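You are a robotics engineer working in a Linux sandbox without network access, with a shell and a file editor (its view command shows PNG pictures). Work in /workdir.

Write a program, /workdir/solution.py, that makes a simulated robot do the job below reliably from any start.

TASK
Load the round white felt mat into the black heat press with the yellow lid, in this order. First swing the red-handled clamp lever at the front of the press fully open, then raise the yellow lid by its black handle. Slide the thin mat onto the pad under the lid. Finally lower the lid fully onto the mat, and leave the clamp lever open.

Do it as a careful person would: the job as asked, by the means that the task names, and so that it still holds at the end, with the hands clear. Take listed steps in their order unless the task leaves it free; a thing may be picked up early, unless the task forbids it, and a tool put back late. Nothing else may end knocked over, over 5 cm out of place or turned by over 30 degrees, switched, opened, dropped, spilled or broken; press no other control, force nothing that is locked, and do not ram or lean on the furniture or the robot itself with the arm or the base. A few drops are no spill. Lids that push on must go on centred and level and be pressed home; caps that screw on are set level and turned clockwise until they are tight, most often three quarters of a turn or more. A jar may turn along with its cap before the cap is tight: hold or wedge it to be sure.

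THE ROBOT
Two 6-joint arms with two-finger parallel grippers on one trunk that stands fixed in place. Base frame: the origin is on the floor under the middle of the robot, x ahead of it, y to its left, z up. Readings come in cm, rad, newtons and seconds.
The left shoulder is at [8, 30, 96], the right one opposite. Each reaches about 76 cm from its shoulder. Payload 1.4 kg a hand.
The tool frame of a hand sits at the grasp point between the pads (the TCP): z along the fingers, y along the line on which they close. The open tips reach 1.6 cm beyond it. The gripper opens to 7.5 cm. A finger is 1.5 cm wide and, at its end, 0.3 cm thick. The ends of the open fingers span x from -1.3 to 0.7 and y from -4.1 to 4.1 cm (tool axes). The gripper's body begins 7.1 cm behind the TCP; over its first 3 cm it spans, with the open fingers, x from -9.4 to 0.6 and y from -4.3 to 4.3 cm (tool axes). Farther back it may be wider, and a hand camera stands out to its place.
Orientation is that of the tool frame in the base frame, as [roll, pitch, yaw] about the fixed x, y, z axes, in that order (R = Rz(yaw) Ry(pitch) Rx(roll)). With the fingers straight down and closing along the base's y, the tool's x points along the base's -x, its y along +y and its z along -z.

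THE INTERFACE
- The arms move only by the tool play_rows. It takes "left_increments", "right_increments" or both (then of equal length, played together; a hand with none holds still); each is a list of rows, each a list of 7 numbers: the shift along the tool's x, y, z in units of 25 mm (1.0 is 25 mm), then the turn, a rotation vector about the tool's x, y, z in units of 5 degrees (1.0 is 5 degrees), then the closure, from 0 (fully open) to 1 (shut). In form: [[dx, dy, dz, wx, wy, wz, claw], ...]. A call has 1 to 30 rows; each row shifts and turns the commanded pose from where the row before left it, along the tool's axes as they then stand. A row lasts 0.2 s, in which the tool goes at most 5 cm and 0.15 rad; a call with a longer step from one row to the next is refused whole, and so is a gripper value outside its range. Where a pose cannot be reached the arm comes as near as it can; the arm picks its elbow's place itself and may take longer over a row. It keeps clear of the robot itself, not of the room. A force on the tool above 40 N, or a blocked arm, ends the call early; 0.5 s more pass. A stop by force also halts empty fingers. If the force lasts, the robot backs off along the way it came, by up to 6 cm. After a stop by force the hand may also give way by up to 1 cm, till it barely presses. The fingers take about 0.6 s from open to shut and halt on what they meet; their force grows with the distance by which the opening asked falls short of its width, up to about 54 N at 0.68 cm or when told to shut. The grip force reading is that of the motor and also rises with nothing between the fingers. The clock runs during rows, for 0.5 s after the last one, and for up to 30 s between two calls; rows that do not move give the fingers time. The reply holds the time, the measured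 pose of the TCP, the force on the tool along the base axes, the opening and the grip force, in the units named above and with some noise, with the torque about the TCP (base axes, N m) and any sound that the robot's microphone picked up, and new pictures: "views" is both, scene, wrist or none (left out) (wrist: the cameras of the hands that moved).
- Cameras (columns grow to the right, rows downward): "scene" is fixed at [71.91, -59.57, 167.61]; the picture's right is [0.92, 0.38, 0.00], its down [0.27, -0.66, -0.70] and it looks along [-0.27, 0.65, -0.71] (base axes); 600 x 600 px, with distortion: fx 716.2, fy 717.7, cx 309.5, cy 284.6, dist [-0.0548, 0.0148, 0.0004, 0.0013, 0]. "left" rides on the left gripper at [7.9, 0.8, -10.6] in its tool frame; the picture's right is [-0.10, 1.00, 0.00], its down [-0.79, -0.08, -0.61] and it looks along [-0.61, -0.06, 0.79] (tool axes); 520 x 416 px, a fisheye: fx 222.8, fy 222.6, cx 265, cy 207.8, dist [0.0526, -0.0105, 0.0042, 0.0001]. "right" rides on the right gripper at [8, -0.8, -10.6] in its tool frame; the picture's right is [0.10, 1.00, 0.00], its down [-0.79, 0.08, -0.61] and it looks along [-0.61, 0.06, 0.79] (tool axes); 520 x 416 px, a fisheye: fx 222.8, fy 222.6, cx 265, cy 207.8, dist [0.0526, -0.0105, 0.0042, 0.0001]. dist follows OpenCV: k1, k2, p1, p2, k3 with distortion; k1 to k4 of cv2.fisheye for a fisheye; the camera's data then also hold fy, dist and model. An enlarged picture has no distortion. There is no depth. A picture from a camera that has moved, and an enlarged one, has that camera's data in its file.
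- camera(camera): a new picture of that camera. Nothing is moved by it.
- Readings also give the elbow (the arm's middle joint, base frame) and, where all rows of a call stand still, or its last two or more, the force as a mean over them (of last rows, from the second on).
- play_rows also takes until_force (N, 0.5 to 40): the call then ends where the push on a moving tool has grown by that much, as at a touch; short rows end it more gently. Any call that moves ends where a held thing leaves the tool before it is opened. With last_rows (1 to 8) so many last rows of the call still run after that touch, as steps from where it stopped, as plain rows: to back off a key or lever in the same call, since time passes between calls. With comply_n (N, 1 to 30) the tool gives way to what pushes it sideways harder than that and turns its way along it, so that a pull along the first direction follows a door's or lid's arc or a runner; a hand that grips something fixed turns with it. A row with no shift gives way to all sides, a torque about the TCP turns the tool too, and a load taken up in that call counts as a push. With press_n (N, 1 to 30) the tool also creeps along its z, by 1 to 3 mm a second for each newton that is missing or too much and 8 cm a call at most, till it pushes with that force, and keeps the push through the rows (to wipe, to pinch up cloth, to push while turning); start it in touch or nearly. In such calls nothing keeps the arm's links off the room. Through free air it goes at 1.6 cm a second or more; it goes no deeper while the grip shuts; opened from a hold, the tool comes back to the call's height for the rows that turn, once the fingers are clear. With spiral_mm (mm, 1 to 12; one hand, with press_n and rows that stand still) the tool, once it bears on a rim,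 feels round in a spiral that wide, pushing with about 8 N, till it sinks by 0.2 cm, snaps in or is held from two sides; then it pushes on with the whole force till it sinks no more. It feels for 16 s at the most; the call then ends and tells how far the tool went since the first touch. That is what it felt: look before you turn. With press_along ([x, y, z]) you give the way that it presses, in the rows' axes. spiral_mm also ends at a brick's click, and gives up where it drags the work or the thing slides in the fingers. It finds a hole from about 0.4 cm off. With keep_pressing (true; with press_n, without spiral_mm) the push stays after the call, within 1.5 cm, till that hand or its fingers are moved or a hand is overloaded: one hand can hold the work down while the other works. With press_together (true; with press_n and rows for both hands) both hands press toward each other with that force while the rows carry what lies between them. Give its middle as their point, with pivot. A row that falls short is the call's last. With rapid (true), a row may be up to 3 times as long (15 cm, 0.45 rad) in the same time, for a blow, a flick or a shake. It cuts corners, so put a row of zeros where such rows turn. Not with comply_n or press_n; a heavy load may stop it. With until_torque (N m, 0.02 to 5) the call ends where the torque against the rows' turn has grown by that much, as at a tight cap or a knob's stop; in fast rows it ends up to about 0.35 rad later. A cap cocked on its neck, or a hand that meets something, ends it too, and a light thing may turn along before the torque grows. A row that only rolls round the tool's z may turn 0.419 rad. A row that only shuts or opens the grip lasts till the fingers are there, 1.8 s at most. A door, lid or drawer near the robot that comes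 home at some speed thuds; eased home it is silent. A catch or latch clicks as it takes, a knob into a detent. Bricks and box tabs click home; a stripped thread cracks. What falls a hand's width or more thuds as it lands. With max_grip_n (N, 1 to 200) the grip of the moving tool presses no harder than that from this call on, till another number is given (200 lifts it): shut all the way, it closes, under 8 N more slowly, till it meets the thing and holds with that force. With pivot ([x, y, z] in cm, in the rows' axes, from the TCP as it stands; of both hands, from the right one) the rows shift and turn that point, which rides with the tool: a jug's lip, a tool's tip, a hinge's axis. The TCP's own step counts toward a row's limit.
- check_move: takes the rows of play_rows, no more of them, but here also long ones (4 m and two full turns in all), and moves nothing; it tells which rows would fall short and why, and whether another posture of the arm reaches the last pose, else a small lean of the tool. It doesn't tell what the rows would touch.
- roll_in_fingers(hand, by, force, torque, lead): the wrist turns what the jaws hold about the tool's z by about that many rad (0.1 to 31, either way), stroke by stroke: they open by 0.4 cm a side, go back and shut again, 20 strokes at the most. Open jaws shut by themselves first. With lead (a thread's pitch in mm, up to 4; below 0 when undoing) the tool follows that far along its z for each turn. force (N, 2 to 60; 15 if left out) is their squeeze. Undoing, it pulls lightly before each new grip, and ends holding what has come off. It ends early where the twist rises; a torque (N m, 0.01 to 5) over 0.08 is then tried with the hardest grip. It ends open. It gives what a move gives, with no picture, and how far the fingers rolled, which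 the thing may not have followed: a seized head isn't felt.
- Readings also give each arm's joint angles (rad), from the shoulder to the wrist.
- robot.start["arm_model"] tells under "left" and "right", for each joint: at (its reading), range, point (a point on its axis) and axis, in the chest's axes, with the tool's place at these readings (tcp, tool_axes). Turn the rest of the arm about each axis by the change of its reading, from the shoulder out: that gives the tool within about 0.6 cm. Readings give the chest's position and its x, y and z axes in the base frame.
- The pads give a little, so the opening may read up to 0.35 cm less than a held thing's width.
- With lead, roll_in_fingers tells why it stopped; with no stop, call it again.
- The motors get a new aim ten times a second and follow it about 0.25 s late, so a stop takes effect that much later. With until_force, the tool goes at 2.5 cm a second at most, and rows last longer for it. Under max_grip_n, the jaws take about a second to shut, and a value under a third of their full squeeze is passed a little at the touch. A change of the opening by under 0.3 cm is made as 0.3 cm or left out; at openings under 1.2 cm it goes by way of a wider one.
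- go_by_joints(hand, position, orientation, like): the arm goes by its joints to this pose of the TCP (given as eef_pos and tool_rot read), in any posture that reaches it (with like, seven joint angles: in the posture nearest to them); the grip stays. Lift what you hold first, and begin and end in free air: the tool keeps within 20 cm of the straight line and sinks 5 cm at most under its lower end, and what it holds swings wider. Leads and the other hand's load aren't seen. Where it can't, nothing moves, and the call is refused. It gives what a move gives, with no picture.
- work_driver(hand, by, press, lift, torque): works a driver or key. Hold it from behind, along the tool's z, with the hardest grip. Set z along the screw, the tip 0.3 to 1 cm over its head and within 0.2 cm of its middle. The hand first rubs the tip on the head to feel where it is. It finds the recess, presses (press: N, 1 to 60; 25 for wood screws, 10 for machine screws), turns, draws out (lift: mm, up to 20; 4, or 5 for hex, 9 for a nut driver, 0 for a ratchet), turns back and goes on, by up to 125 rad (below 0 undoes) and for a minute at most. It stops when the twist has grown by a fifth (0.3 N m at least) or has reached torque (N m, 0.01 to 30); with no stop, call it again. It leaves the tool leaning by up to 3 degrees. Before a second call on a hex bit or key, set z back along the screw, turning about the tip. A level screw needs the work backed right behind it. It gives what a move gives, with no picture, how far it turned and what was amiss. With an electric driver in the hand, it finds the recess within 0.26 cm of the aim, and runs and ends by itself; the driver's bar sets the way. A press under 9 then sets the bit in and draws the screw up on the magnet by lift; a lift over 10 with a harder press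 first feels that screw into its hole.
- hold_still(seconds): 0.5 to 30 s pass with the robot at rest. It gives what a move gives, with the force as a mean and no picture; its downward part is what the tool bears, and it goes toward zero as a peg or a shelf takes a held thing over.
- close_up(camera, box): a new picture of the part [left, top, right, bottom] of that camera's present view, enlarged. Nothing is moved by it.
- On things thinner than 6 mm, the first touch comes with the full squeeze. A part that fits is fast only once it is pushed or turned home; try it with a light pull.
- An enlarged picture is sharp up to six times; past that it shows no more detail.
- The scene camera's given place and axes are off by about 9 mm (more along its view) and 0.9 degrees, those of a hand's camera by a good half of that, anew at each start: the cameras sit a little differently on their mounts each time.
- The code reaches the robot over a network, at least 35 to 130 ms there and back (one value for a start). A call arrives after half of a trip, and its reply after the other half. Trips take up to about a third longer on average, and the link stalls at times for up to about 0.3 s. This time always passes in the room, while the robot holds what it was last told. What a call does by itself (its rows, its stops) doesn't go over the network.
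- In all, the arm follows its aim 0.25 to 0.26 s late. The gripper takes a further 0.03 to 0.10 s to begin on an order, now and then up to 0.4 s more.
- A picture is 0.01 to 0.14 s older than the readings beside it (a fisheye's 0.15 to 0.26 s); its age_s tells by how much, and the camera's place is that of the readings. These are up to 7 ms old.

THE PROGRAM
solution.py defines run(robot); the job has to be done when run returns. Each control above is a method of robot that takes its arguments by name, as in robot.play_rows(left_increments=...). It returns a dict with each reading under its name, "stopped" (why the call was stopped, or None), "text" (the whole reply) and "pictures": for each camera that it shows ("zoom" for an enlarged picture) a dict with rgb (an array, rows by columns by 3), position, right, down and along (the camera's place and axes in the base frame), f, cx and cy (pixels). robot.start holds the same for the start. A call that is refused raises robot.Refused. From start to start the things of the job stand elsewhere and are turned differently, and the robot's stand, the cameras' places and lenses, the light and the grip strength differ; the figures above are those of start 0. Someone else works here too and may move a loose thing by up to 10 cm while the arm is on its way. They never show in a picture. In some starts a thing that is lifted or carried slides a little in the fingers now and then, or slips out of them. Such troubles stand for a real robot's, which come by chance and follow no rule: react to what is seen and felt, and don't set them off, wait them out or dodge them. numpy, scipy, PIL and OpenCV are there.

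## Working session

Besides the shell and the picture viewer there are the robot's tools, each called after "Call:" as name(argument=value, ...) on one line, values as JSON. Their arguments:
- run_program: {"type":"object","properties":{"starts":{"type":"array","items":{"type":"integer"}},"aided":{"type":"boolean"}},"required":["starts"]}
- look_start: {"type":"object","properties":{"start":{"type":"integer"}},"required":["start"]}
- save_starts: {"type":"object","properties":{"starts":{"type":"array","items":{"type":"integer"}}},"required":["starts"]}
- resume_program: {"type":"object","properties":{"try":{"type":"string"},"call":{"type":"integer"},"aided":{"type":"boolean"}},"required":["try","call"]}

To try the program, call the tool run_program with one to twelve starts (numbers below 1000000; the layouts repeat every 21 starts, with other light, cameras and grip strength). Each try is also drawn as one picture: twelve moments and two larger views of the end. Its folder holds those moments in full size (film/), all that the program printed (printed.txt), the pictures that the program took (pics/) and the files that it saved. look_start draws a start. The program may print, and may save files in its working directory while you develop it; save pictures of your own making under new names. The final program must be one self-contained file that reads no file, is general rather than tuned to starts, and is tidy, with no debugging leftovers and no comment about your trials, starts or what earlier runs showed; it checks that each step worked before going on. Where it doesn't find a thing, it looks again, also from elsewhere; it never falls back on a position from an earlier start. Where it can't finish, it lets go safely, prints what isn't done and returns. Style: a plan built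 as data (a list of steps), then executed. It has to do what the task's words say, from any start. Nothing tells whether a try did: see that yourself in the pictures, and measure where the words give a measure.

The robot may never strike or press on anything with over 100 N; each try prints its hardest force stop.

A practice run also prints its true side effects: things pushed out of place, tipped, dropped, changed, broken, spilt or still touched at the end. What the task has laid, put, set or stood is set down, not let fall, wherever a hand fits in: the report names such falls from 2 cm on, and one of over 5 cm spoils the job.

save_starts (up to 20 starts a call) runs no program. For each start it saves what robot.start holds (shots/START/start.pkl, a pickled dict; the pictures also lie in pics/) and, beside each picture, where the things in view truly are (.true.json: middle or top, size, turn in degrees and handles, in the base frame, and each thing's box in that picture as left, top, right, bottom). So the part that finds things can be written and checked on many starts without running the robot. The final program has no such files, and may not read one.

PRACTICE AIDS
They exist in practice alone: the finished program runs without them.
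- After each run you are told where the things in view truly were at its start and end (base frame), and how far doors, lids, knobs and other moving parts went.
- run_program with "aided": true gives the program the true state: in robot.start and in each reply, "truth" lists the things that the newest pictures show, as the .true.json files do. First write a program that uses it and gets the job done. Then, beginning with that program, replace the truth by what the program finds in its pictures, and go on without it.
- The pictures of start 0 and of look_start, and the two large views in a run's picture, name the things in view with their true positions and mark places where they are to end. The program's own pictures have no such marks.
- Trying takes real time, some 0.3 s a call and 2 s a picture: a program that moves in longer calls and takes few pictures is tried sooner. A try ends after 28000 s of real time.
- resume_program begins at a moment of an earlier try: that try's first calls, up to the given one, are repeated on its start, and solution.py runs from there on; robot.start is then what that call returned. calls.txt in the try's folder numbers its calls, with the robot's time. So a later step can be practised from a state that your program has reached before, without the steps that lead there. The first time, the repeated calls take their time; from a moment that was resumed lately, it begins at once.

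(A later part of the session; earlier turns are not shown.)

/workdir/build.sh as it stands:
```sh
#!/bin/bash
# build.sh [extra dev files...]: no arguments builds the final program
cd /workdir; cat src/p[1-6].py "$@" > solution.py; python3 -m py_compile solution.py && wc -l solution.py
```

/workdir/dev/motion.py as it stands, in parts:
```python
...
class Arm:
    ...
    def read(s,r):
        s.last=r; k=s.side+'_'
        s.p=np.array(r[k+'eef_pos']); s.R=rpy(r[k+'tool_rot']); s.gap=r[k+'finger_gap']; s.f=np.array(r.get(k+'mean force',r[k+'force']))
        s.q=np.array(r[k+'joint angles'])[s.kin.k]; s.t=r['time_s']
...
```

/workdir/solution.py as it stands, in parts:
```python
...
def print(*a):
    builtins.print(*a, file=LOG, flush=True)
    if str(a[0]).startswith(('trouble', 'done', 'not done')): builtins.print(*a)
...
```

```bash
cd /workdir && sed -n 1,260p src/p5.py
```

```text
# ---------------------------------------------------------------- the steps

LID_GOAL, LID_ENOUGH, LID_LEAST = 58.0, 53.0, 45.0
LIFT_MOMENT, LOWER_MOMENT = 5.8, -1.2           # N m that move the lid on its stiff hinge
MOST_MOMENT = 7.8                               # N m to which the lift may grow where the lid lags
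LIFT_COUPLE = 1.5                               # N m of that which the wrist gives as a twist
HEAVY_BELOW, WRIST_LOAD = 20.0, 3.0             # the lid's angle, and the N m that a wrist has to spare till then
RAMP_ROWS, STROKE_ROWS = 5, 25                  # the rows of one call: to build up the push, and to swing the lid
HANDLE_GAP = 5.2
# Grips from the side on an upright of the handle, with the lid shut.
HANDLE_GRIPS = [placing(-depth * Z, heading(-side * azimuth, pitch, 0), np.array([HANDLE_X, side * HANDLE_HALF, height]))
                for side in (1, -1) for azimuth in (60, 68, 52, 45, 75)
                for pitch, height, depth in ((0, 13.4, 1.0), (4, 13.4, 0.8), (8, 13.4, 0.6), (-10, 13.9, 0.5), (-15, 14.2, 0.4))]

FINGERTIP = np.array([0.65, 0.0, 1.6])          # between the corners of the fingers that touch a surface first
DRAW_GAP, DRAW_PRESS = 3.0, 6.0                 # for drawing the mat over the table, in cm and N
DRAW_HEADINGS = [(azimuth, pitch) for pitch in (68, 55, 45) for azimuth in (0, -20, 20, -40, 40)]
DRAW_SPOTS = np.array([[0, 0, 0], [-2, 0, 0], [-4, 0, 0], [-4, 3, 0], [-4, -3, 0]])
MAT_MOVED = 2.5                                 # a larger difference between two looks is no error of the cameras
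DRAW_LAG = 0.6                                  # by which the mat stays behind the fingertips
INSET = 3.9                                     # of the mat's middle from the table's edge, for taking it
RELEASE_GAP = 2.2
PINCH_FORCE = 12.0                              # N while the mat, still on the table, lies aslant in the fingers
MAT_GAPS = 0.1, 0.8                             # between these the fingers hold the mat by its faces
PINCH_DEPTH = 3.6                               # of the upper fingertip within the mat's rim
LIFT_PATH = np.array([[0.7, 0, 3], [2.1, 0, 6], [4.2, 0, 9], [7.0, 0, 12]])
HELD_AT = np.array([-2.0, 0.0, 8.0])            # the mat's middle in the tool frame
CARRY_ROOM = 1.6                                # between the carried mat's lowest point and the pad
LAY_OFFSET = 7.3                                # at most, from the pad's middle to where the mat is let go
NUDGE_PRESS = 2.5                               # N of the fingertips on the pad
NUDGE_HEADINGS = [(azimuth, pitch) for pitch in (36, 44) for azimuth in range(-70, 71, 10)]
NUDGE_RUN_UP = 1.0
NUDGE_ROOM = 0.8
CENTRED, WELL_ON = 0.6, 1.4                     # the miss that is aimed at, and the largest that is accepted
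ON_TABLE, AT_EDGE, IN_HAND, ON_PAD, IN_PLACE = range(5)


def hinge_push(poses, moment, couple):
    """The forces and the torque with which a hand in these poses puts a moment on the lid."""
    arms = (stacked(poses)[0] - HINGE) * [1, 0, 1] / 100
    return np.cross(Y, arms) / length(arms)[:, None] ** 2 * (moment - couple), couple * Y


def beyond_pad(places):
    return np.abs(places[..., :2]).max(-1) - PAD_HALF


def nudges(mat, widest):
    """Pushes on the rim of a mat on the pad: its shift, and whether the fingertips stand on the pad or beside it."""
    for way in about(Z, np.arange(-widest, widest + 1, 4)) @ X:
        shifts = np.outer(np.arange(-mat @ way, 0.2, -0.1), way)
        on_pad = beyond_pad(mat - (MAT_RADIUS + NUDGE_RUN_UP) * way) < -0.4
        if not on_pad:
            shifts = shifts[beyond_pad(mat + shifts - MAT_RADIUS * way) > 0.1]
        if len(shifts):
            yield shifts[0], on_pad


def least_miss(mat):
    """How near to the pad's middle the mat comes with one more push at most, which counts a little too."""
    return min([length(mat)] + [length(mat + shift) + 0.2 for shift, on_pad in nudges(mat, 64) if on_pad])


class Job(Cell):
    """The actions of the job and their checks."""

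    def __init__(self, robot):
        super().__init__(robot)
        self.mat = None                         # where its middle was last seen
        self.held = None                        # its middle in the tool frame while it is in the fingers
        self.trail = []                         # the poses by which the hand has brought it
        self.stage = None                       # how far it has come, if that is known
        self.edges = []                         # the table's edge, as each clear view tells it
        self.lift_moment = LIFT_MOMENT
        self.stalled = None                     # the arm whose last stroke failed or hardly moved the lid
        self.covering = False                   # whether the lid has been sent down on the mat
        self.pressed_home = False               # whether the last stroke took the lid all the way down
        self.strokes = self.pushes = 0

    def let_go(self, arm, gap, away):
        arm.relax()
        arm.fingers(gap)
        arm.move(shifted(arm.pose, away))

    # -- the press

    def search_views(self):
        yield from (View(self.robot.start["pictures"][camera]) for camera in ("scene", "right", "left"))
        for bend in (0.0, 0.6, -0.6):
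            for arm in self.arms:
                arm.play_joints(between(arm.joints, REST + [arm.joints[0], 0, 0, 0, bend, 0]))
            yield self.scene()
            yield from (arm.view() for arm in self.arms)

    def locate_press(self):
        self.frame = next(filter(None, map(find_press, self.search_views())), None)
        if self.frame is None:
            raise Trouble("the press is not to be seen")
        for arm in self.arms:
            arm.origin, arm.axes = self.frame
        self.fold_arms()
        for seen in filter(None, [self.survey()] + [self.look(arm) for arm in self.arms]):
            self.note_edge(seen.view)

    def note_edge(self, view):
        """Look for the table's edge in one more view; tells whether any view has shown it."""
        clearness, *line = find_table_edge(view)
        if clearness > 0.45:
            self.edges.append(line)
        return bool(self.edges)

    def edge_at(self, y):
        return np.median([x + slope * y for x, slope in self.edges])

    def press_is_located(self):
        return self.frame is not None and (bool(self.edges) or any(self.note_edge(seen.view) for seen in self.sightings()))

    def open_lever(self):
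        ways = [[(lever_point(angle, 12.5), heading(0, pitch - 0.2 * angle, 0))
                 for angle in np.linspace(self.lever, LEVER_TRAVEL + 10, 15)] for pitch in (50, 40, 60)]
        arm, poses = self.choose([[shifted(way[0], [-4, 0, 5])] + way for way in ways], 2.0, touch=["lever"])
        self.approach(arm, poses[0], FULL_GAP)
        arm.go(poses[1])
        arm.fingers(0, 15)
        if not 1.4 < arm.gap < 2.7:
            raise Trouble("the lever is not in the fingers")
        self.lever = LEVER_TRAVEL
        arm.move(*poses[2:])
        self.let_go(arm, HANDLE_GAP, [-4, 0, 6])

    def lever_is_open(self):
        for seen in self.sightings(measure=True):
            if seen.lever_fit > 0.4:
                self.lever = float(np.clip(seen.lever, 0, LEVER_TRAVEL))
                return self.lever > LEVER_TRAVEL - 4
        return False

    def stroke_end(self, arm, grip, angles, parts):
        """How many of the lid's angles the arm can pass with this grip and then let go, and how well."""
        poses = [swung(grip, HINGE, angle) for angle in angles]
        joints, slack = arm.solve(poses)
        clear, clear_slack = arm.solve([backed(pose, 5) for pose in poses])
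        aims = arm.pushing(poses, *self.lid_push(poses, angles[-1]))
        count, worst, best = 0, 1.0, 0.0
        for i, there in enumerate(parts):
            worst = min(worst, 10 * (slack[i] - JOINT_MARGIN), 10 * arm.chain.slack(aims[i]) - 0.15)
            if worst > 0:
                worst = min(worst, self.room(arm, joints[[i]], HANDLE_GAP, ["handle"], parts=there)[0] - 0.4)
            if worst <= 0:
                break
            if clear_slack[i] > JOINT_MARGIN and self.room(arm, clear[[i]], HANDLE_GAP, parts=there)[0] > 0.5:
                count, best = i + 1, worst
            elif i == 0:
                break
        return count, best

    def lid_push(self, poses, goal):
        return hinge_push(poses, *((self.lift_moment, LIFT_COUPLE) if goal > self.lid else (LOWER_MOMENT, 0.0)))

    def strains_wrist(self, arm, grip):
        poses = [swung(grip, HINGE, self.lid)]
        bend = arm.pushing(poses, *hinge_push(poses, LIFT_MOMENT, LIFT_COUPLE)) - arm.solve(poses)[0]
        return np.abs(bend * STIFFNESS)[0, 3:].max() > WRIST_LOAD

    def plan_stroke(self, goal):
        """An arm, a grip and the angles through which they take the lid toward the goal."""
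        count = min(int(abs(goal - self.lid) / 2) + 4, STROKE_ROWS)
        angles = goal + (self.lid - goal) * np.linspace(1, 0, count) ** (1 if goal > self.lid else 2)     # eased home
        parts = [press_parts(angle, self.lever) for angle in angles]
        options = []
        for arm, grip in itertools.product(self.arms, HANDLE_GRIPS):
            count, ease = self.stroke_end(arm, grip, angles, parts)
            if count > 1:
                strong = not (self.lid < min(goal, HEAVY_BELOW) and self.strains_wrist(arm, grip))
                options.append(((arm is not self.stalled, strong, count + 4 * min(ease, 0.6)), arm, grip, angles[:count]))
        if not options:
            raise Trouble("no hand can take the lid's handle")
        return max(options, key=lambda option: option[0])[1:]

    def stroke(self, goal):
        """Take the lid toward the goal with one grip; returns the angle that was meant to be reached."""
        arm, grip, angles = self.plan_stroke(goal)
        self.stalled = arm
        self.approach(arm, backed(swung(grip, HINGE, self.lid), 5), HANDLE_GAP)
        if goal < LID_LEAST < self.lid:
            self.watch_mat(arm)
        arm.go(swung(grip, HINGE, self.lid))
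        arm.fingers(0)
        if not 1.3 < arm.gap < 2.8:
            raise Trouble("the lid's handle is not in the fingers")
        rows = np.linspace(0, len(angles) - 1, len(angles) * (1 if goal > self.lid else 2))         # down at half the speed
        path = [self.lid] * RAMP_ROWS + list(np.interp(rows, range(len(angles)), angles))
        poses = [swung(grip, HINGE, angle) for angle in path]
        forces, torque = self.lid_push(poses, goal)
        shares = np.minimum(np.arange(1, len(poses) + 1) / (RAMP_ROWS + 1), 1)[:, None]
        aims = arm.pushing(poses, shares * forces, shares * torque)
        self.pressed_home = arm.play_joints(aims, step=4.5) and angles[-1] == 0
        if self.pressed_home:
            arm.play_joints(arm.pushing(poses[-1:], 2.2 * forces[-1:]), step=0.7)
        before, after = swung(grip, HINGE, 0)[0] - HINGE, arm.pose[0] - HINGE
        self.lid = float(np.clip(np.degrees(np.arctan2(after[2], -after[0]) - np.arctan2(before[2], -before[0])), 0, LID_TRAVEL))
        self.stalled = arm if abs(self.lid - angles[0]) < 0.3 * abs(angles[-1] - angles[0]) else None
        self.let_go(arm, HANDLE_GAP, -5 * arm.pose[1][:, 2])
        return angles[-1]

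    def lid_angle(self):
        for seen in self.sightings(measure=True):
            if seen.lid_fit > 0.5:
                self.lid = float(np.clip(seen.lid, 0, LID_TRAVEL))
                return self.lid
        raise Trouble("the lid is not to be seen")

    def raise_lid(self):
        self.strokes += 1
        lag = self.stroke(LID_GOAL) - self.lid
        self.lift_moment = min(self.lift_moment + np.clip(0.15 * lag, -0.3, 0.7), MOST_MOMENT)

    def lid_is_up(self):
        return self.lid_angle() > (LID_ENOUGH if self.strokes < 6 else LID_LEAST)

    def lower_lid(self):
        self.covering = True
        self.stroke(0.0)

    def lid_is_down(self):
        return self.lid_angle() < 1.5 and self.pressed_home

    # -- the mat

    def mat_in(self, view):
        place = find_mat(view, PAD_TOP, np.arange(-9, 10), np.arange(-10, 11), 0.5)
        if place is None:
            place = find_mat(view, 0, np.arange(-26, 16), np.arange(-40, 41), 0.5)
            if place is not None and press_parts(0, 0)[0].distance(place) < MAT_RADIUS - 2:     # it would lie in the base
                return None
        return place

    def locate_mat(self):
        places = (self.mat_in(seen.view) for seen in self.sightings())
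        self.mat = next((place for place in places if place is not None), None)
        if self.mat is None:
            raise Trouble("the mat is not to be seen")
        return self.mat

    def mat_nearby(self, view):
        """How far the mat lies, in this view, from where it was last seen."""
        near = np.arange(-12, 13)
        place = find_mat(view, self.mat[2] - MAT_THICKNESS, self.mat[0] + near, self.mat[1] + near)
        if place is None or length(place - self.mat) > MAT_MOVED:
            raise Trouble("the mat is no longer where it was")
        return place - self.mat

    def watch_mat(self, arm):
        """A last look before the lid covers the mat."""
        for seen in filter(None, (self.look(arm), self.survey())):
            place = self.mat_in(seen.view)
            if place is not None and length(place - self.mat) > MAT_MOVED:
                raise Trouble("the mat is no longer where it was")
```

```bash
cd /workdir && sed -n 261,480p src/p5.py; cat src/p6.py; cat dev/tail.py; cat dev/sm.sh
```

```text
    def wipe(self, arm, first, last, press):
        """Press the fingertips down, take them from one pose to the other and lift them."""
        def fingertip():
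            return (arm.pose[0] + arm.pose[1] @ FINGERTIP) * [1, 1, 0]

        def push(poses, force):
            if not arm.play_joints(arm.pushing(poses, force), step=0.7):
                raise Trouble("the fingertips do not slide")

        down, way = -press * Z, unit(last[0] - first[0])
        end, lead = last[0] + last[1] @ FINGERTIP, np.zeros(3)
        push([first], down)
        push(glide(first, last, 6), down + 0.4 * press * way)
        for _ in range(5):
            miss = end * [1, 1, 0] - fingertip()
            if not 0.15 < miss @ way < 4:
                break
            lead = lead + 0.8 * miss
            push([shifted(last, lead)], down + 0.4 * press * way)
        here = placing(FINGERTIP, last[1], fingertip() + end[2] * Z - 0.2 * way)
        push([here, here, shifted(here, 1.5 * Z)], np.outer([1, 0, 0], down))

    def draw_mat(self, goal):
        """Set the fingertips on the mat and draw it over the table till its middle is at the goal."""
        ways = []
        for spot, (azimuth, pitch) in itertools.product(DRAW_SPOTS, DRAW_HEADINGS):
            places = np.array([self.mat, goal + DRAW_LAG * unit(goal - self.mat)]) + spot
            if all(x > self.edge_at(y) + 1.5 for x, y, _ in places):
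                first, last = (placing(FINGERTIP, heading(azimuth, pitch, 0), place) for place in places)
                ways.append([backed(first, 7), first, last, backed(shifted(last, 1.5 * Z), 5)])
        arm, (over, first, last, clear) = self.choose(ways, DRAW_GAP, touch=["table"])
        first = shifted(first, self.mat_nearby(self.approach(arm, over, DRAW_GAP)))
        arm.go(shifted(first, 1.0 * Z))
        self.mat_nearby(arm.view())
        self.wipe(arm, first, last, DRAW_PRESS)
        arm.move(clear)

    def ways_to_pad(self, start, held, side):
        """Ways on which the held mat goes in over the pad from the side, the fingers staying just outside it."""
        for azimuth, pitch, turn in itertools.product((65, 58, 50), (12, 15, 18), (35, 20)):
            outer, inner = (heading(-side * angle, pitch, -90 * side) for angle in (azimuth - turn, azimuth))
            height = PAD_TOP + CARRY_ROOM + MAT_RADIUS * np.sin(np.radians(pitch))
            offset = min(PAD_HALF + 0.6 - side * (inner @ (FINGERTIP - held))[1], LAY_OFFSET)
            outside = placing(held, outer, np.array([-9, side * 23, height]))
            inside = placing(held, inner, np.array([-2, side * offset, height]))
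            down = shifted(inside, (BASE_TOP + 1.8 - inside[0][2]) * Z)
            yield offset, glide(start, outside, 5, held) + glide(outside, inside, 5, held) + [down, backed(down, 5)]

    def best_way_to_pad(self, arm, start, held, side):
        rated = [(self.rate(arm, way, RELEASE_GAP, touch=["base", "pad"]), offset, way)
                 for offset, way in self.ways_to_pad(start, held, side)]
        rate, _, way = max(rated, key=lambda entry: min(entry[0], 1.0) - 0.2 * entry[1])
        return rate, way

    def best_pinch(self, mat):
        """The rating, the arm and the poses for taking a mat that hangs over the table's edge at this place."""
        side, options = np.sign(mat[1]), []
        table = Box("table", [self.edge_at(mat[1]), -100, -TABLE_THICKNESS], [100, 100, 0])
        for arm, pitch, turn in itertools.product(self.arms, (40, 46), (0, 10, 20)):
            hand = heading(side * (turn - 50), pitch, -110 * side)
            upper_tip = np.array([0, 1.25 * np.sign(hand[2, 1]), 1.6])
            pinch = placing(upper_tip, hand, mat - about(Z, side * (turn - 20)) @ X * (MAT_RADIUS - PINCH_DEPTH))
            before = shifted(backed(pinch, 3), 1 * Z)
            poses = [shifted(before, 7 * Z), before, pinch] + [shifted(pinch, step) for step in LIFT_PATH]
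            rate = self.rate(arm, poses, FULL_GAP, touch=["table"], table=table)
            if rate > 0:
                rate = min(rate, self.best_way_to_pad(arm, poses[-1], HELD_AT, side)[0], 1.0)
            options.append((rate, arm, poses))
        return max(options, key=lambda option: option[0])

    def draw_mat_to_edge(self):
        places = [np.array([self.edge_at(y) + INSET, y, MAT_THICKNESS]) for y in np.sign(self.mat[1]) * np.array([24, 23, 26, 29])]
        self.draw_mat(max(places, key=lambda place: self.best_pinch(place)[0]))

    def take_mat(self):
        rate, arm, poses = self.best_pinch(self.mat)
        self.mat_nearby(self.approach(arm, poses[0], FULL_GAP))
        arm.go(poses[1])
        shift = self.mat_nearby(arm.view())
        self.trail = [shifted(pose, shift) for pose in poses[2:]]
        arm.go(self.trail[0], step=1.0)
        self.mat_nearby(arm.view())
        self.held = HELD_AT
        for _ in range(3):
            arm.fingers(0, PINCH_FORCE)
            with contextlib.suppress(Trouble):                  # after a slip the lift goes on if the mat is still there
                if arm.gap > MAT_GAPS[0]:
                    arm.move(*(pose for pose in self.trail if pose[0][2] > arm.pose[0][2] + 1), step=1.0)
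                break
        arm.fingers(0)
        if not MAT_GAPS[0] < arm.gap < MAT_GAPS[1]:
            raise Trouble("the mat does not lie flat in the fingers")

    def lay_mat_on_pad(self):
        arm, side = self.arm, np.sign(self.mat[1])

        def best_way():
            rate, way = self.best_way_to_pad(arm, arm.pose, self.held, side)
            if rate <= 0:
                raise Trouble("the hand cannot bring the mat to the pad")
            return way

        way = best_way()
        self.trail += way[:5]
        arm.go(*way[:5])
        self.look(arm)
        seen = self.survey()
        if seen:
            position, turn = arm.pose
            near = np.arange(-4, 5)
            place = find_mat(seen.view.within(position, turn[:, [2, 0, 1]]), -MAT_THICKNESS, self.held[2] + near, self.held[0] + near)
            self.held = self.held if place is None else place[[1, 2, 0]]
        way = best_way()
        self.trail += way[4:-2]
        arm.go(*way[4:8])
        self.look(arm)
        inside, down, clear = way[-3:]
        arm.go(inside)
        arm.go(shifted(inside, (MAT_THICKNESS - CARRY_ROOM) * Z), step=0.7)
        arm.fingers(RELEASE_GAP)
        self.held = None
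        arm.move(down, step=0.7)
        arm.move(clear, shifted(clear, 6 * Z), step=1.0)

    def plan_nudge(self):
        """The arm and the poses for the best push on the mat's rim, and whether the fingertips stand on the pad.

        None if no hand can get at the rim.
        """
        mat = self.mat * [1, 1, 0]
        corner = 2 * np.array([-1, np.sign(mat[1]), 0])      # from here the pad's corner leaves room for the fingertips

        def cost(nudge):
            shift, on_pad = nudge
            miss = max(least_miss(mat + shift), 0.4) + 0.3 * self.pushes * (not on_pad)
            return miss, not on_pad, length(mat + shift - (0 if on_pad else corner))

        for shift, on_pad in sorted(nudges(mat, 124), key=cost):
            way, ways = unit(shift), []
            height = PAD_TOP if on_pad else max(PAD_TOP - 0.65 - 0.15 * self.pushes, BASE_TOP + 0.2)
            for azimuth, pitch in NUDGE_HEADINGS:
                hand = heading(azimuth, pitch, 0)
                overhang = np.tan(np.radians(pitch)) * (unit(hand[:, 2] * [1, 1, 0]) @ way)
                if 0 < overhang < 0.75:
                    touch = mat - MAT_RADIUS * way + height * Z
                    ahead = 0.2 + overhang * (PAD_TOP + MAT_THICKNESS - height)
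                    first = placing(FINGERTIP, hand, touch - (NUDGE_RUN_UP + (not on_pad)) * way)
                    last = placing(FINGERTIP, hand, touch + shift - ahead * way)
                    ways.append([shifted(backed(first, 5), 3 * Z), first, last, shifted(backed(last, 5), 3 * Z - way)])
            with contextlib.suppress(Trouble):
                return (*self.choose(ways, 0, NUDGE_ROOM, touch=["pad", "base"]), on_pad)
        return None

    def centre_mat(self):
        nudge = self.plan_nudge()
        if nudge is None:
            raise Trouble("no hand can get at the mat's rim")
        arm, (over, first, last, clear), on_pad = nudge
        self.pushes += 1
        self.mat_nearby(self.approach(arm, over, 0))
        if on_pad:
            arm.go(shifted(first, 0.8 * Z))
            self.wipe(arm, first, last, NUDGE_PRESS)
        else:
            arm.go(first)
            for pose in glide(first, last, int(length(last[0] - first[0]) / 0.9) + 1) + [last]:
                arm.settle(pose, rounds=1)
            arm.move(shifted(last, unit(first[0] - last[0])), step=0.7)
        arm.move(clear)

    def inspect_mat(self):
        if self.covering and self.lid < LID_LEAST:
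            return IN_PLACE
        if self.held is not None and self.arm.gap > MAT_GAPS[0]:
            return IN_HAND
        self.held = None
        x, y, z = self.locate_mat()
        if z > 1:
            miss = np.hypot(x, y)
            as_near_as_can_be = miss < WELL_ON and (miss < CENTRED + 0.15 * self.pushes or self.plan_nudge() is None)
            return IN_PLACE if as_near_as_can_be else ON_PAD
        overhangs = abs(x - self.edge_at(y) - INSET) < 1.0 and abs(y) > BASE_HALF + MAT_RADIUS + 0.5
        return AT_EDGE if overhangs and self.best_pinch(self.mat)[0] > 0 else ON_TABLE

    def mat_has_come(self, stage):
        if self.stage is None:
            self.stage = self.inspect_mat()
        return self.stage >= stage

    # -- the end, and what to do after trouble

    def fold_arms(self):
        for arm in self.arms:
            self.park(arm)

    def arms_are_folded(self):
        return all(arm.folded for arm in self.arms)

    def recover(self):
        """Stop pushing, let go of the press and get the hand away from what it is close to."""
        arm = self.arm
        arm.relax()
        if self.held is not None and arm.gap > MAT_GAPS[1]:
            self.put_mat_back()
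        if self.frame is None or (self.held is not None and arm.gap > MAT_GAPS[0]):
            return
        if arm.asked_gap == 0 and arm.gap > MAT_GAPS[1]:
            arm.fingers(HANDLE_GAP)
        ways = [shifted(backed(arm.pose, back), up * Z) for back, up in ((0, 0), (4, 0), (4, 3), (0, 4))]
        arm.move(max(ways, key=lambda pose: self.rate(arm, [pose], arm.gap)))

    def put_mat_back(self):
        """Take a mat that is still in the fingers back the way it came, and let go of it there."""
        arm, held, self.held = self.arm, self.held, None
        if held is not None and arm.gap > MAT_GAPS[0]:
            nearest = np.argmin([length(pose[0] - arm.pose[0]) for pose in self.trail])
            arm.fingers(0, PINCH_FORCE / 2)
            with contextlib.suppress(Trouble):
                arm.move(*self.trail[nearest::-1], step=1.0)
            self.let_go(arm, FULL_GAP, 1 * Z - 4 * arm.pose[1][:, 2])


# ---------------------------------------------------------------- the plan

# A step acts until its check passes, `tries` times at most.  After each act the checks go on from
# the step that lies `back` places earlier, so that a mat that has moved or slipped is fetched anew.
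Step = namedtuple("Step", "name act check tries back")

PLAN = [
    Step("find the press and the table's edge", Job.locate_press, Job.press_is_located, 2, 0),
    Step("open the clamp lever", Job.open_lever, Job.lever_is_open, 4, 0),
    Step("raise the lid", Job.raise_lid, Job.lid_is_up, 8, 0),
    Step("draw the mat to the table's edge", Job.draw_mat_to_edge, lambda job: job.mat_has_come(AT_EDGE), 12, 0),
    Step("take the mat", Job.take_mat, lambda job: job.mat_has_come(IN_HAND), 8, 1),
    Step("lay the mat on the pad", Job.lay_mat_on_pad, lambda job: job.mat_has_come(ON_PAD), 6, 2),
    Step("slide the mat to the middle of the pad", Job.centre_mat, lambda job: job.mat_has_come(IN_PLACE), 12, 3),
    Step("lower the lid", Job.lower_lid, Job.lid_is_down, 7, 4),
    Step("take the hands away", Job.fold_arms, Job.arms_are_folded, 3, 0),
]


def attempt(job, action):
    """The action's result; after trouble the hand is made safe and the result is False."""
    troubles = (Trouble, job.robot.Refused)
    try:
        return action(job)
    except troubles as trouble:
        print(f"trouble: {trouble}")
        with contextlib.suppress(*troubles):
            job.recover()
        return False


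def execute(job, plan):
    """Work through the plan; returns the steps that are left undone."""
    tries, index = Counter(), 0
    while index < len(plan):
        step = plan[index]
        if attempt(job, step.check):
            index += 1
        elif tries[step.name] == step.tries:
            break
        else:
            print(step.name)
            tries[step.name] += 1
            attempt(job, step.act)
            job.stage = None
            index -= step.back
    return plan[index:]


def run(robot):
    job = Job(robot)
    undone = execute(job, PLAN)
    if undone:
        attempt(job, Job.put_mat_back)
        attempt(job, Job.fold_arms)
        print("not done:", "; ".join(step.name for step in undone))
    else:
        print("done: the mat lies on the pad, the lid is down and the clamp lever is open")


# ======== DEV TAIL
import functools, pickle, traceback, builtins
LOG = open('log.txt', 'w')
def print(*a):
    builtins.print(*a, file=LOG, flush=True)
    if str(a[0]).startswith(('trouble', 'done', 'not done')): builtins.print(*a)
np.set_printoptions(precision=2, suppress=True, linewidth=200)
class Spy:
    def __init__(s, robot):
        s.r = robot; s.start = robot.start; s.Refused = robot.Refused; s.T = {}; s.t = 0; s.n = 0; s.last = None; s.fr = None; s.upd(robot.start); s.fmax = 0
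        if 'arm_model' not in s.start: s.start = dict(s.start, **START0)
    def upd(s, r):
        for t in r.get('truth', []) or []: s.T[t['name']] = t
        s.t = r.get('time_s', s.t); s.last = r
    def __getattr__(s, k):
        f = getattr(s.r, k)
        def g(**kw):
            r = f(**kw); s.n += 1; s.upd(r)
            if r.get('stopped'): print('   !! STOP call', s.n, str(r['stopped'])[:160])
            for line in r['text'].split('\n'):
                if k != 'check_move' and not line.startswith(('time_s', 'left_', 'right_', 'chest', 'stops so far', 'stopped')) and 'picture' not in line and 'joints allow' not in line and 'hardest press' not in line and line.strip() not in ('', 'taken'): print('   !! NOTE call', s.n, line[:200])
            if r.get('sound'): print('   sound', r['sound'])
            for sd in ('left', 'right'):
                if sd + '_increments' in kw and k == 'play_rows': s.fmax = max(s.fmax, float(np.linalg.norm(r[sd + '_force'])))
            return r
        return g
    def frame(s):
        h = s.T['heat press']; a = np.radians(h['yaw'] + 90); u = np.array([np.cos(a), np.sin(a), 0])
        o = np.array(h['centre']) - 3 * u; o[2] = h['foot_top_z'][0]
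        return o, np.column_stack([u, np.cross(Z, u), Z])
    def truth(s):
        if 'heat press' not in s.T: return ''
        if s.fr is None: s.fr = s.frame()
        o, F = s.fr; g = lambda n, k: s.T.get(n, {}).get(k); m = g('felt slipmat', 'centre')
        return f"TRUE lever={g('heat press clamp lever','now')} lid={g('heat press lid','now')} mat={None if m is None else ((np.array(m)-o)@F).round(1)} tilt={g('felt slipmat','tilt')}"
VERBOSE = 1
def wrap(cls, name, after):
    f = getattr(cls, name)
    @functools.wraps(f)
    def g(self, *a, **k):
        r = f(self, *a, **k); after(self, r, *a); return r
    setattr(cls, name, g)
def att(R):
    z = R[:, 2]; return '(%d,%d)' % (round(np.degrees(np.arctan2(z[1], z[0]))), round(np.degrees(-np.arcsin(z[2]))))
def after_look(j, r, arm, *k):
    if VERBOSE or r is None: print(f'  look c{j.robot.n} {arm.side[0]} {arm.pose[0].round(1)}{att(arm.pose[1])}', None if r is None else 'fit %.2f %.2f %.2f lid %.1f lever %.1f' % (*r[3:], r.lid, r.lever), 'org', arm.origin.round(1), 'tw', np.degrees(rotation_vector(arm.twist)).round(1))
def after_survey(j, r, *k):
    if VERBOSE or r is None: print(f'  survey c{j.robot.n}', None if r is None else 'fit %.2f %.2f %.2f lid %.1f lever %.1f' % (*r[3:], r.lid, r.lever))
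wrap(Cell, 'look', after_look); wrap(Cell, 'survey', after_survey)
wrap(Job, 'locate_mat', lambda j, r: print('  mat', r, j.robot.truth()))
wrap(Job, 'mat_nearby', lambda j, r, arm: VERBOSE and print('  near', j.mat + r, j.robot.truth()))
wrap(Job, 'plan_stroke', lambda j, r, goal: print('  stroke', r[0].side, att(r[1][1]), r[2][[0, -1]]))
tipof = lambda p: (p[0] + p[1] @ FINGERTIP).round(1)
wrap(Job, 'plan_nudge', lambda j, r: r and print('  nudge', r[0].side, att(r[1][1][1]), tipof(r[1][1]), tipof(r[1][2]), 'pad' if r[2] else 'outside'))
wrap(Job, 'wipe', lambda j, r, arm, first, last, press: VERBOSE and print('  wiped to', tipof(arm.pose), 'for', tipof(last)))
wrap(Arm, 'fingers', lambda a, r, *k: VERBOSE and print(f'  fingers c{a.robot.n} {k} gap {a.gap} at {a.pose[0]}'))
_attempt = attempt
def attempt(job, action):
    job.robot.fmax = 0
    r = _attempt(job, action)
    if r is None: print(f'  -> c{job.robot.n} t={job.robot.t} Fmax={job.robot.fmax:.0f} lid={job.lid:.1f} held={job.held}')
    elif action.__name__ != '<lambda>': print('  check', action.__name__, r, f'lid={job.lid:.1f} lever={job.lever:.1f}', job.robot.truth())
    return r
_run = run
FIRST, LAST = 0, 99
def run(robot):
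    robot = Spy(robot)
    if FIRST == 0 and LAST == 99: return _run(robot)
    if FIRST: 
        robot.start = dict(robot.start, pictures={c: robot.camera(camera=c)['pictures'][c] for c in ('left', 'right', 'scene')})
    job = Job(robot)
    if FIRST: resume(job)
    print(execute(job, [st if FIRST <= i else st._replace(check=lambda j: True) for i, st in enumerate(PLAN[:LAST])]))
START0={'arm_model': {'left': {'at': [0.00559, 0.13509, 0.0, 2.06315, 0.94021, 1.57725, -0.00367], 'range': [[-2.58309, 3.01942], [-1.53589, 2.05949], [0.0, 0.0], [0.03491, 3.05433], [-1.53589, 1.53589], [0.03491, 3.10669], [-2.05949, 2.05949]], 'point': [[6.0, 30.0, -4.09], [8.0, 29.99, 0.0], [8.0, 29.99, 0.0], [11.56, 29.97, 26.16], [34.91, 29.83, 16.63], [38.89, 29.82, 9.25], [34.95, 29.86, 5.7]], 'axis': [[0.0, 0.0, -1.0], [0.0056, 1.0, 0.0], [0.0, 0.0, 0.0], [0.0056, 1.0, 0.0], [0.0056, 1.0, 0.0], [1.0, -0.0056, 0.0031], [-0.0031, -0.0064, 1.0]], 'slides': [False, False, False, False, False, False, False], 'tcp': [30.59, 29.98, -7.41], 'tool_axes': [[-1.0, 0.0093, -0.0031], [0.0093, 0.9999, 0.0064], [0.0031, 0.0064, -1.0]]}, 'right': {'at': [0.00471, 0.46461, 0.0, 1.62839, 1.04632, 1.57795, -0.00541], 'range': [[-2.58309, 3.01942], [-1.53589, 2.05949], [0.0, 0.0], [0.03491, 3.05433], [-1.53589, 1.53589], [0.03491, 3.10669], [-2.05949, 2.05949]], 'point': [[6.0, -30.0, -4.09], [8.0, -29.99, 0.0], [8.0, -29.99, 0.0], [19.83, -29.93, 23.6], [44.06, -29.82, 16.58], [48.02, -29.8, 9.19], [44.08, -29.84, 5.65]], 'axis': [[0.0, 0.0, 1.0], [-0.0047, 1.0, 0.0], [0.0, 0.0, 0.0], [-0.0047, 1.0, 0.0], [-0.0047, 1.0, 0.0], [-1.0, -0.0047, -0.0022], [0.0022, -0.0071, -1.0]], 'slides': [False, False, False, False, False, False, False], 'tcp': [39.71, -29.98, -7.46], 'tool_axes': [[-0.9999, -0.0102, -0.0021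], [-0.0102, 0.9999, -0.0071], [0.0022, -0.0071, -1.0]]}}, 'chest axes': [[1.0, 0.0, 0.0], [0.0, 1.0, 0.0], [0.0, 0.0, 1.0]], 'chest position': [-0.0, -0.01, 95.99]}

def resume(job):
    robot = job.robot; o, F = FRAME
    job.frame = np.array(o, float), np.array(F, float)
    T = robot.T; job.lid = T['heat press lid']['now']; job.lever = 65.
    if 'heat press' not in T: robot.fr = job.frame
    for a in job.arms:
        a.origin, a.axes = job.frame; a.asked_gap = a.gap
        if MOUNTS.get(a.side): a.mount = tuple(np.array(x) for x in MOUNTS[a.side]); a.mount_fit = 1
    job.look(job.arm); job.edges = [(-21.9, 0)]
c45 = np.sqrt(.5); F45 = [[c45, -c45, 0], [c45, c45, 0], [0, 0, 1]]
FR = {'A': ([67.18, -7.82, 80], F45), 'B': ([70.7, -4.25, 80], F45), 'C': ([67.18, -0.72, 80], F45), 'D': ([52, -53, 80], np.eye(3))}
MOUNTS = {}
wrap(Job, 'press_is_located', lambda j, r: print('  edge', np.array(j.edges).tolist(), j.edges and j.edge_at(24)))
wrap(Job, 'raise_lid', lambda j, r: print('  moment %.2f' % j.lift_moment))
_lp = Job.press_is_located
wrap(Job, 'lid_angle', lambda j, r: pickle.dump({a.side: [x.tolist() for x in a.mount] for a in j.arms}, open('mounts.pkl', 'wb')))
#!/bin/bash
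# one line per try of a run: lid strokes, draws, takes, lays, nudges, lowerings, stops, thuds
for d in /workdir/runs/$1_start*; do f=$d/log.txt
echo "$(basename $d) lever=$(grep -c '^open the' $f) raise=$(grep -c '^raise' $f) draw=$(grep -c '^draw' $f) take=$(grep -c '^take the mat' $f) lay=$(grep -c '^lay' $f) nudge=$(grep -c '^slide' $f) lower=$(grep -c '^lower' $f) force=$(grep -c 'passed its limit' $f) slip=$(grep -c 'left the tool' $f) reach=$(grep -c 'out of reach' $f) thud=$(grep -c thud $f) nofit=$(grep -c ' None org\|survey c[0-9]* None' $f) up=$(grep 'lid_is_up True' $f | sed 's/.*TRUE//' | cut -c1-21) end=$(grep 'lid_is_down True' $f | sed 's/.*TRUE//; s/ tilt=0//')"
done
```

```bash
cd /workdir && ./build.sh && python3 - <<'E'
import ast,re,collections
s=open('solution.py').read()
t=ast.parse(s)
names=set()
for n in ast.walk(t):
    if isinstance(n,(ast.FunctionDef,ast.ClassDef)): names.add(n.name)
    if isinstance(n,ast.Name) and isinstance(n.ctx,ast.Store): names.add(n.id)
    if isinstance(n,ast.Attribute) and isinstance(n.ctx,ast.Store): names.add(n.attr)
    if isinstance(n,ast.arg): names.add(n.arg)
for n in sorted(names):
    c=len(re.findall(r'\b'+n+r'\b',s))
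    if c<2: print('unused',n)
print(max(len(l) for l in s.split('\n')))
print([w for w in ('truth','open(','pickle','debug','start 0','trial') if w in s])
E
python3 -m pyflakes solution.py 2>&1 | head
```

```text
1403 solution.py
unused run
134
['open(']
python3.13: No module named pyflakes
```

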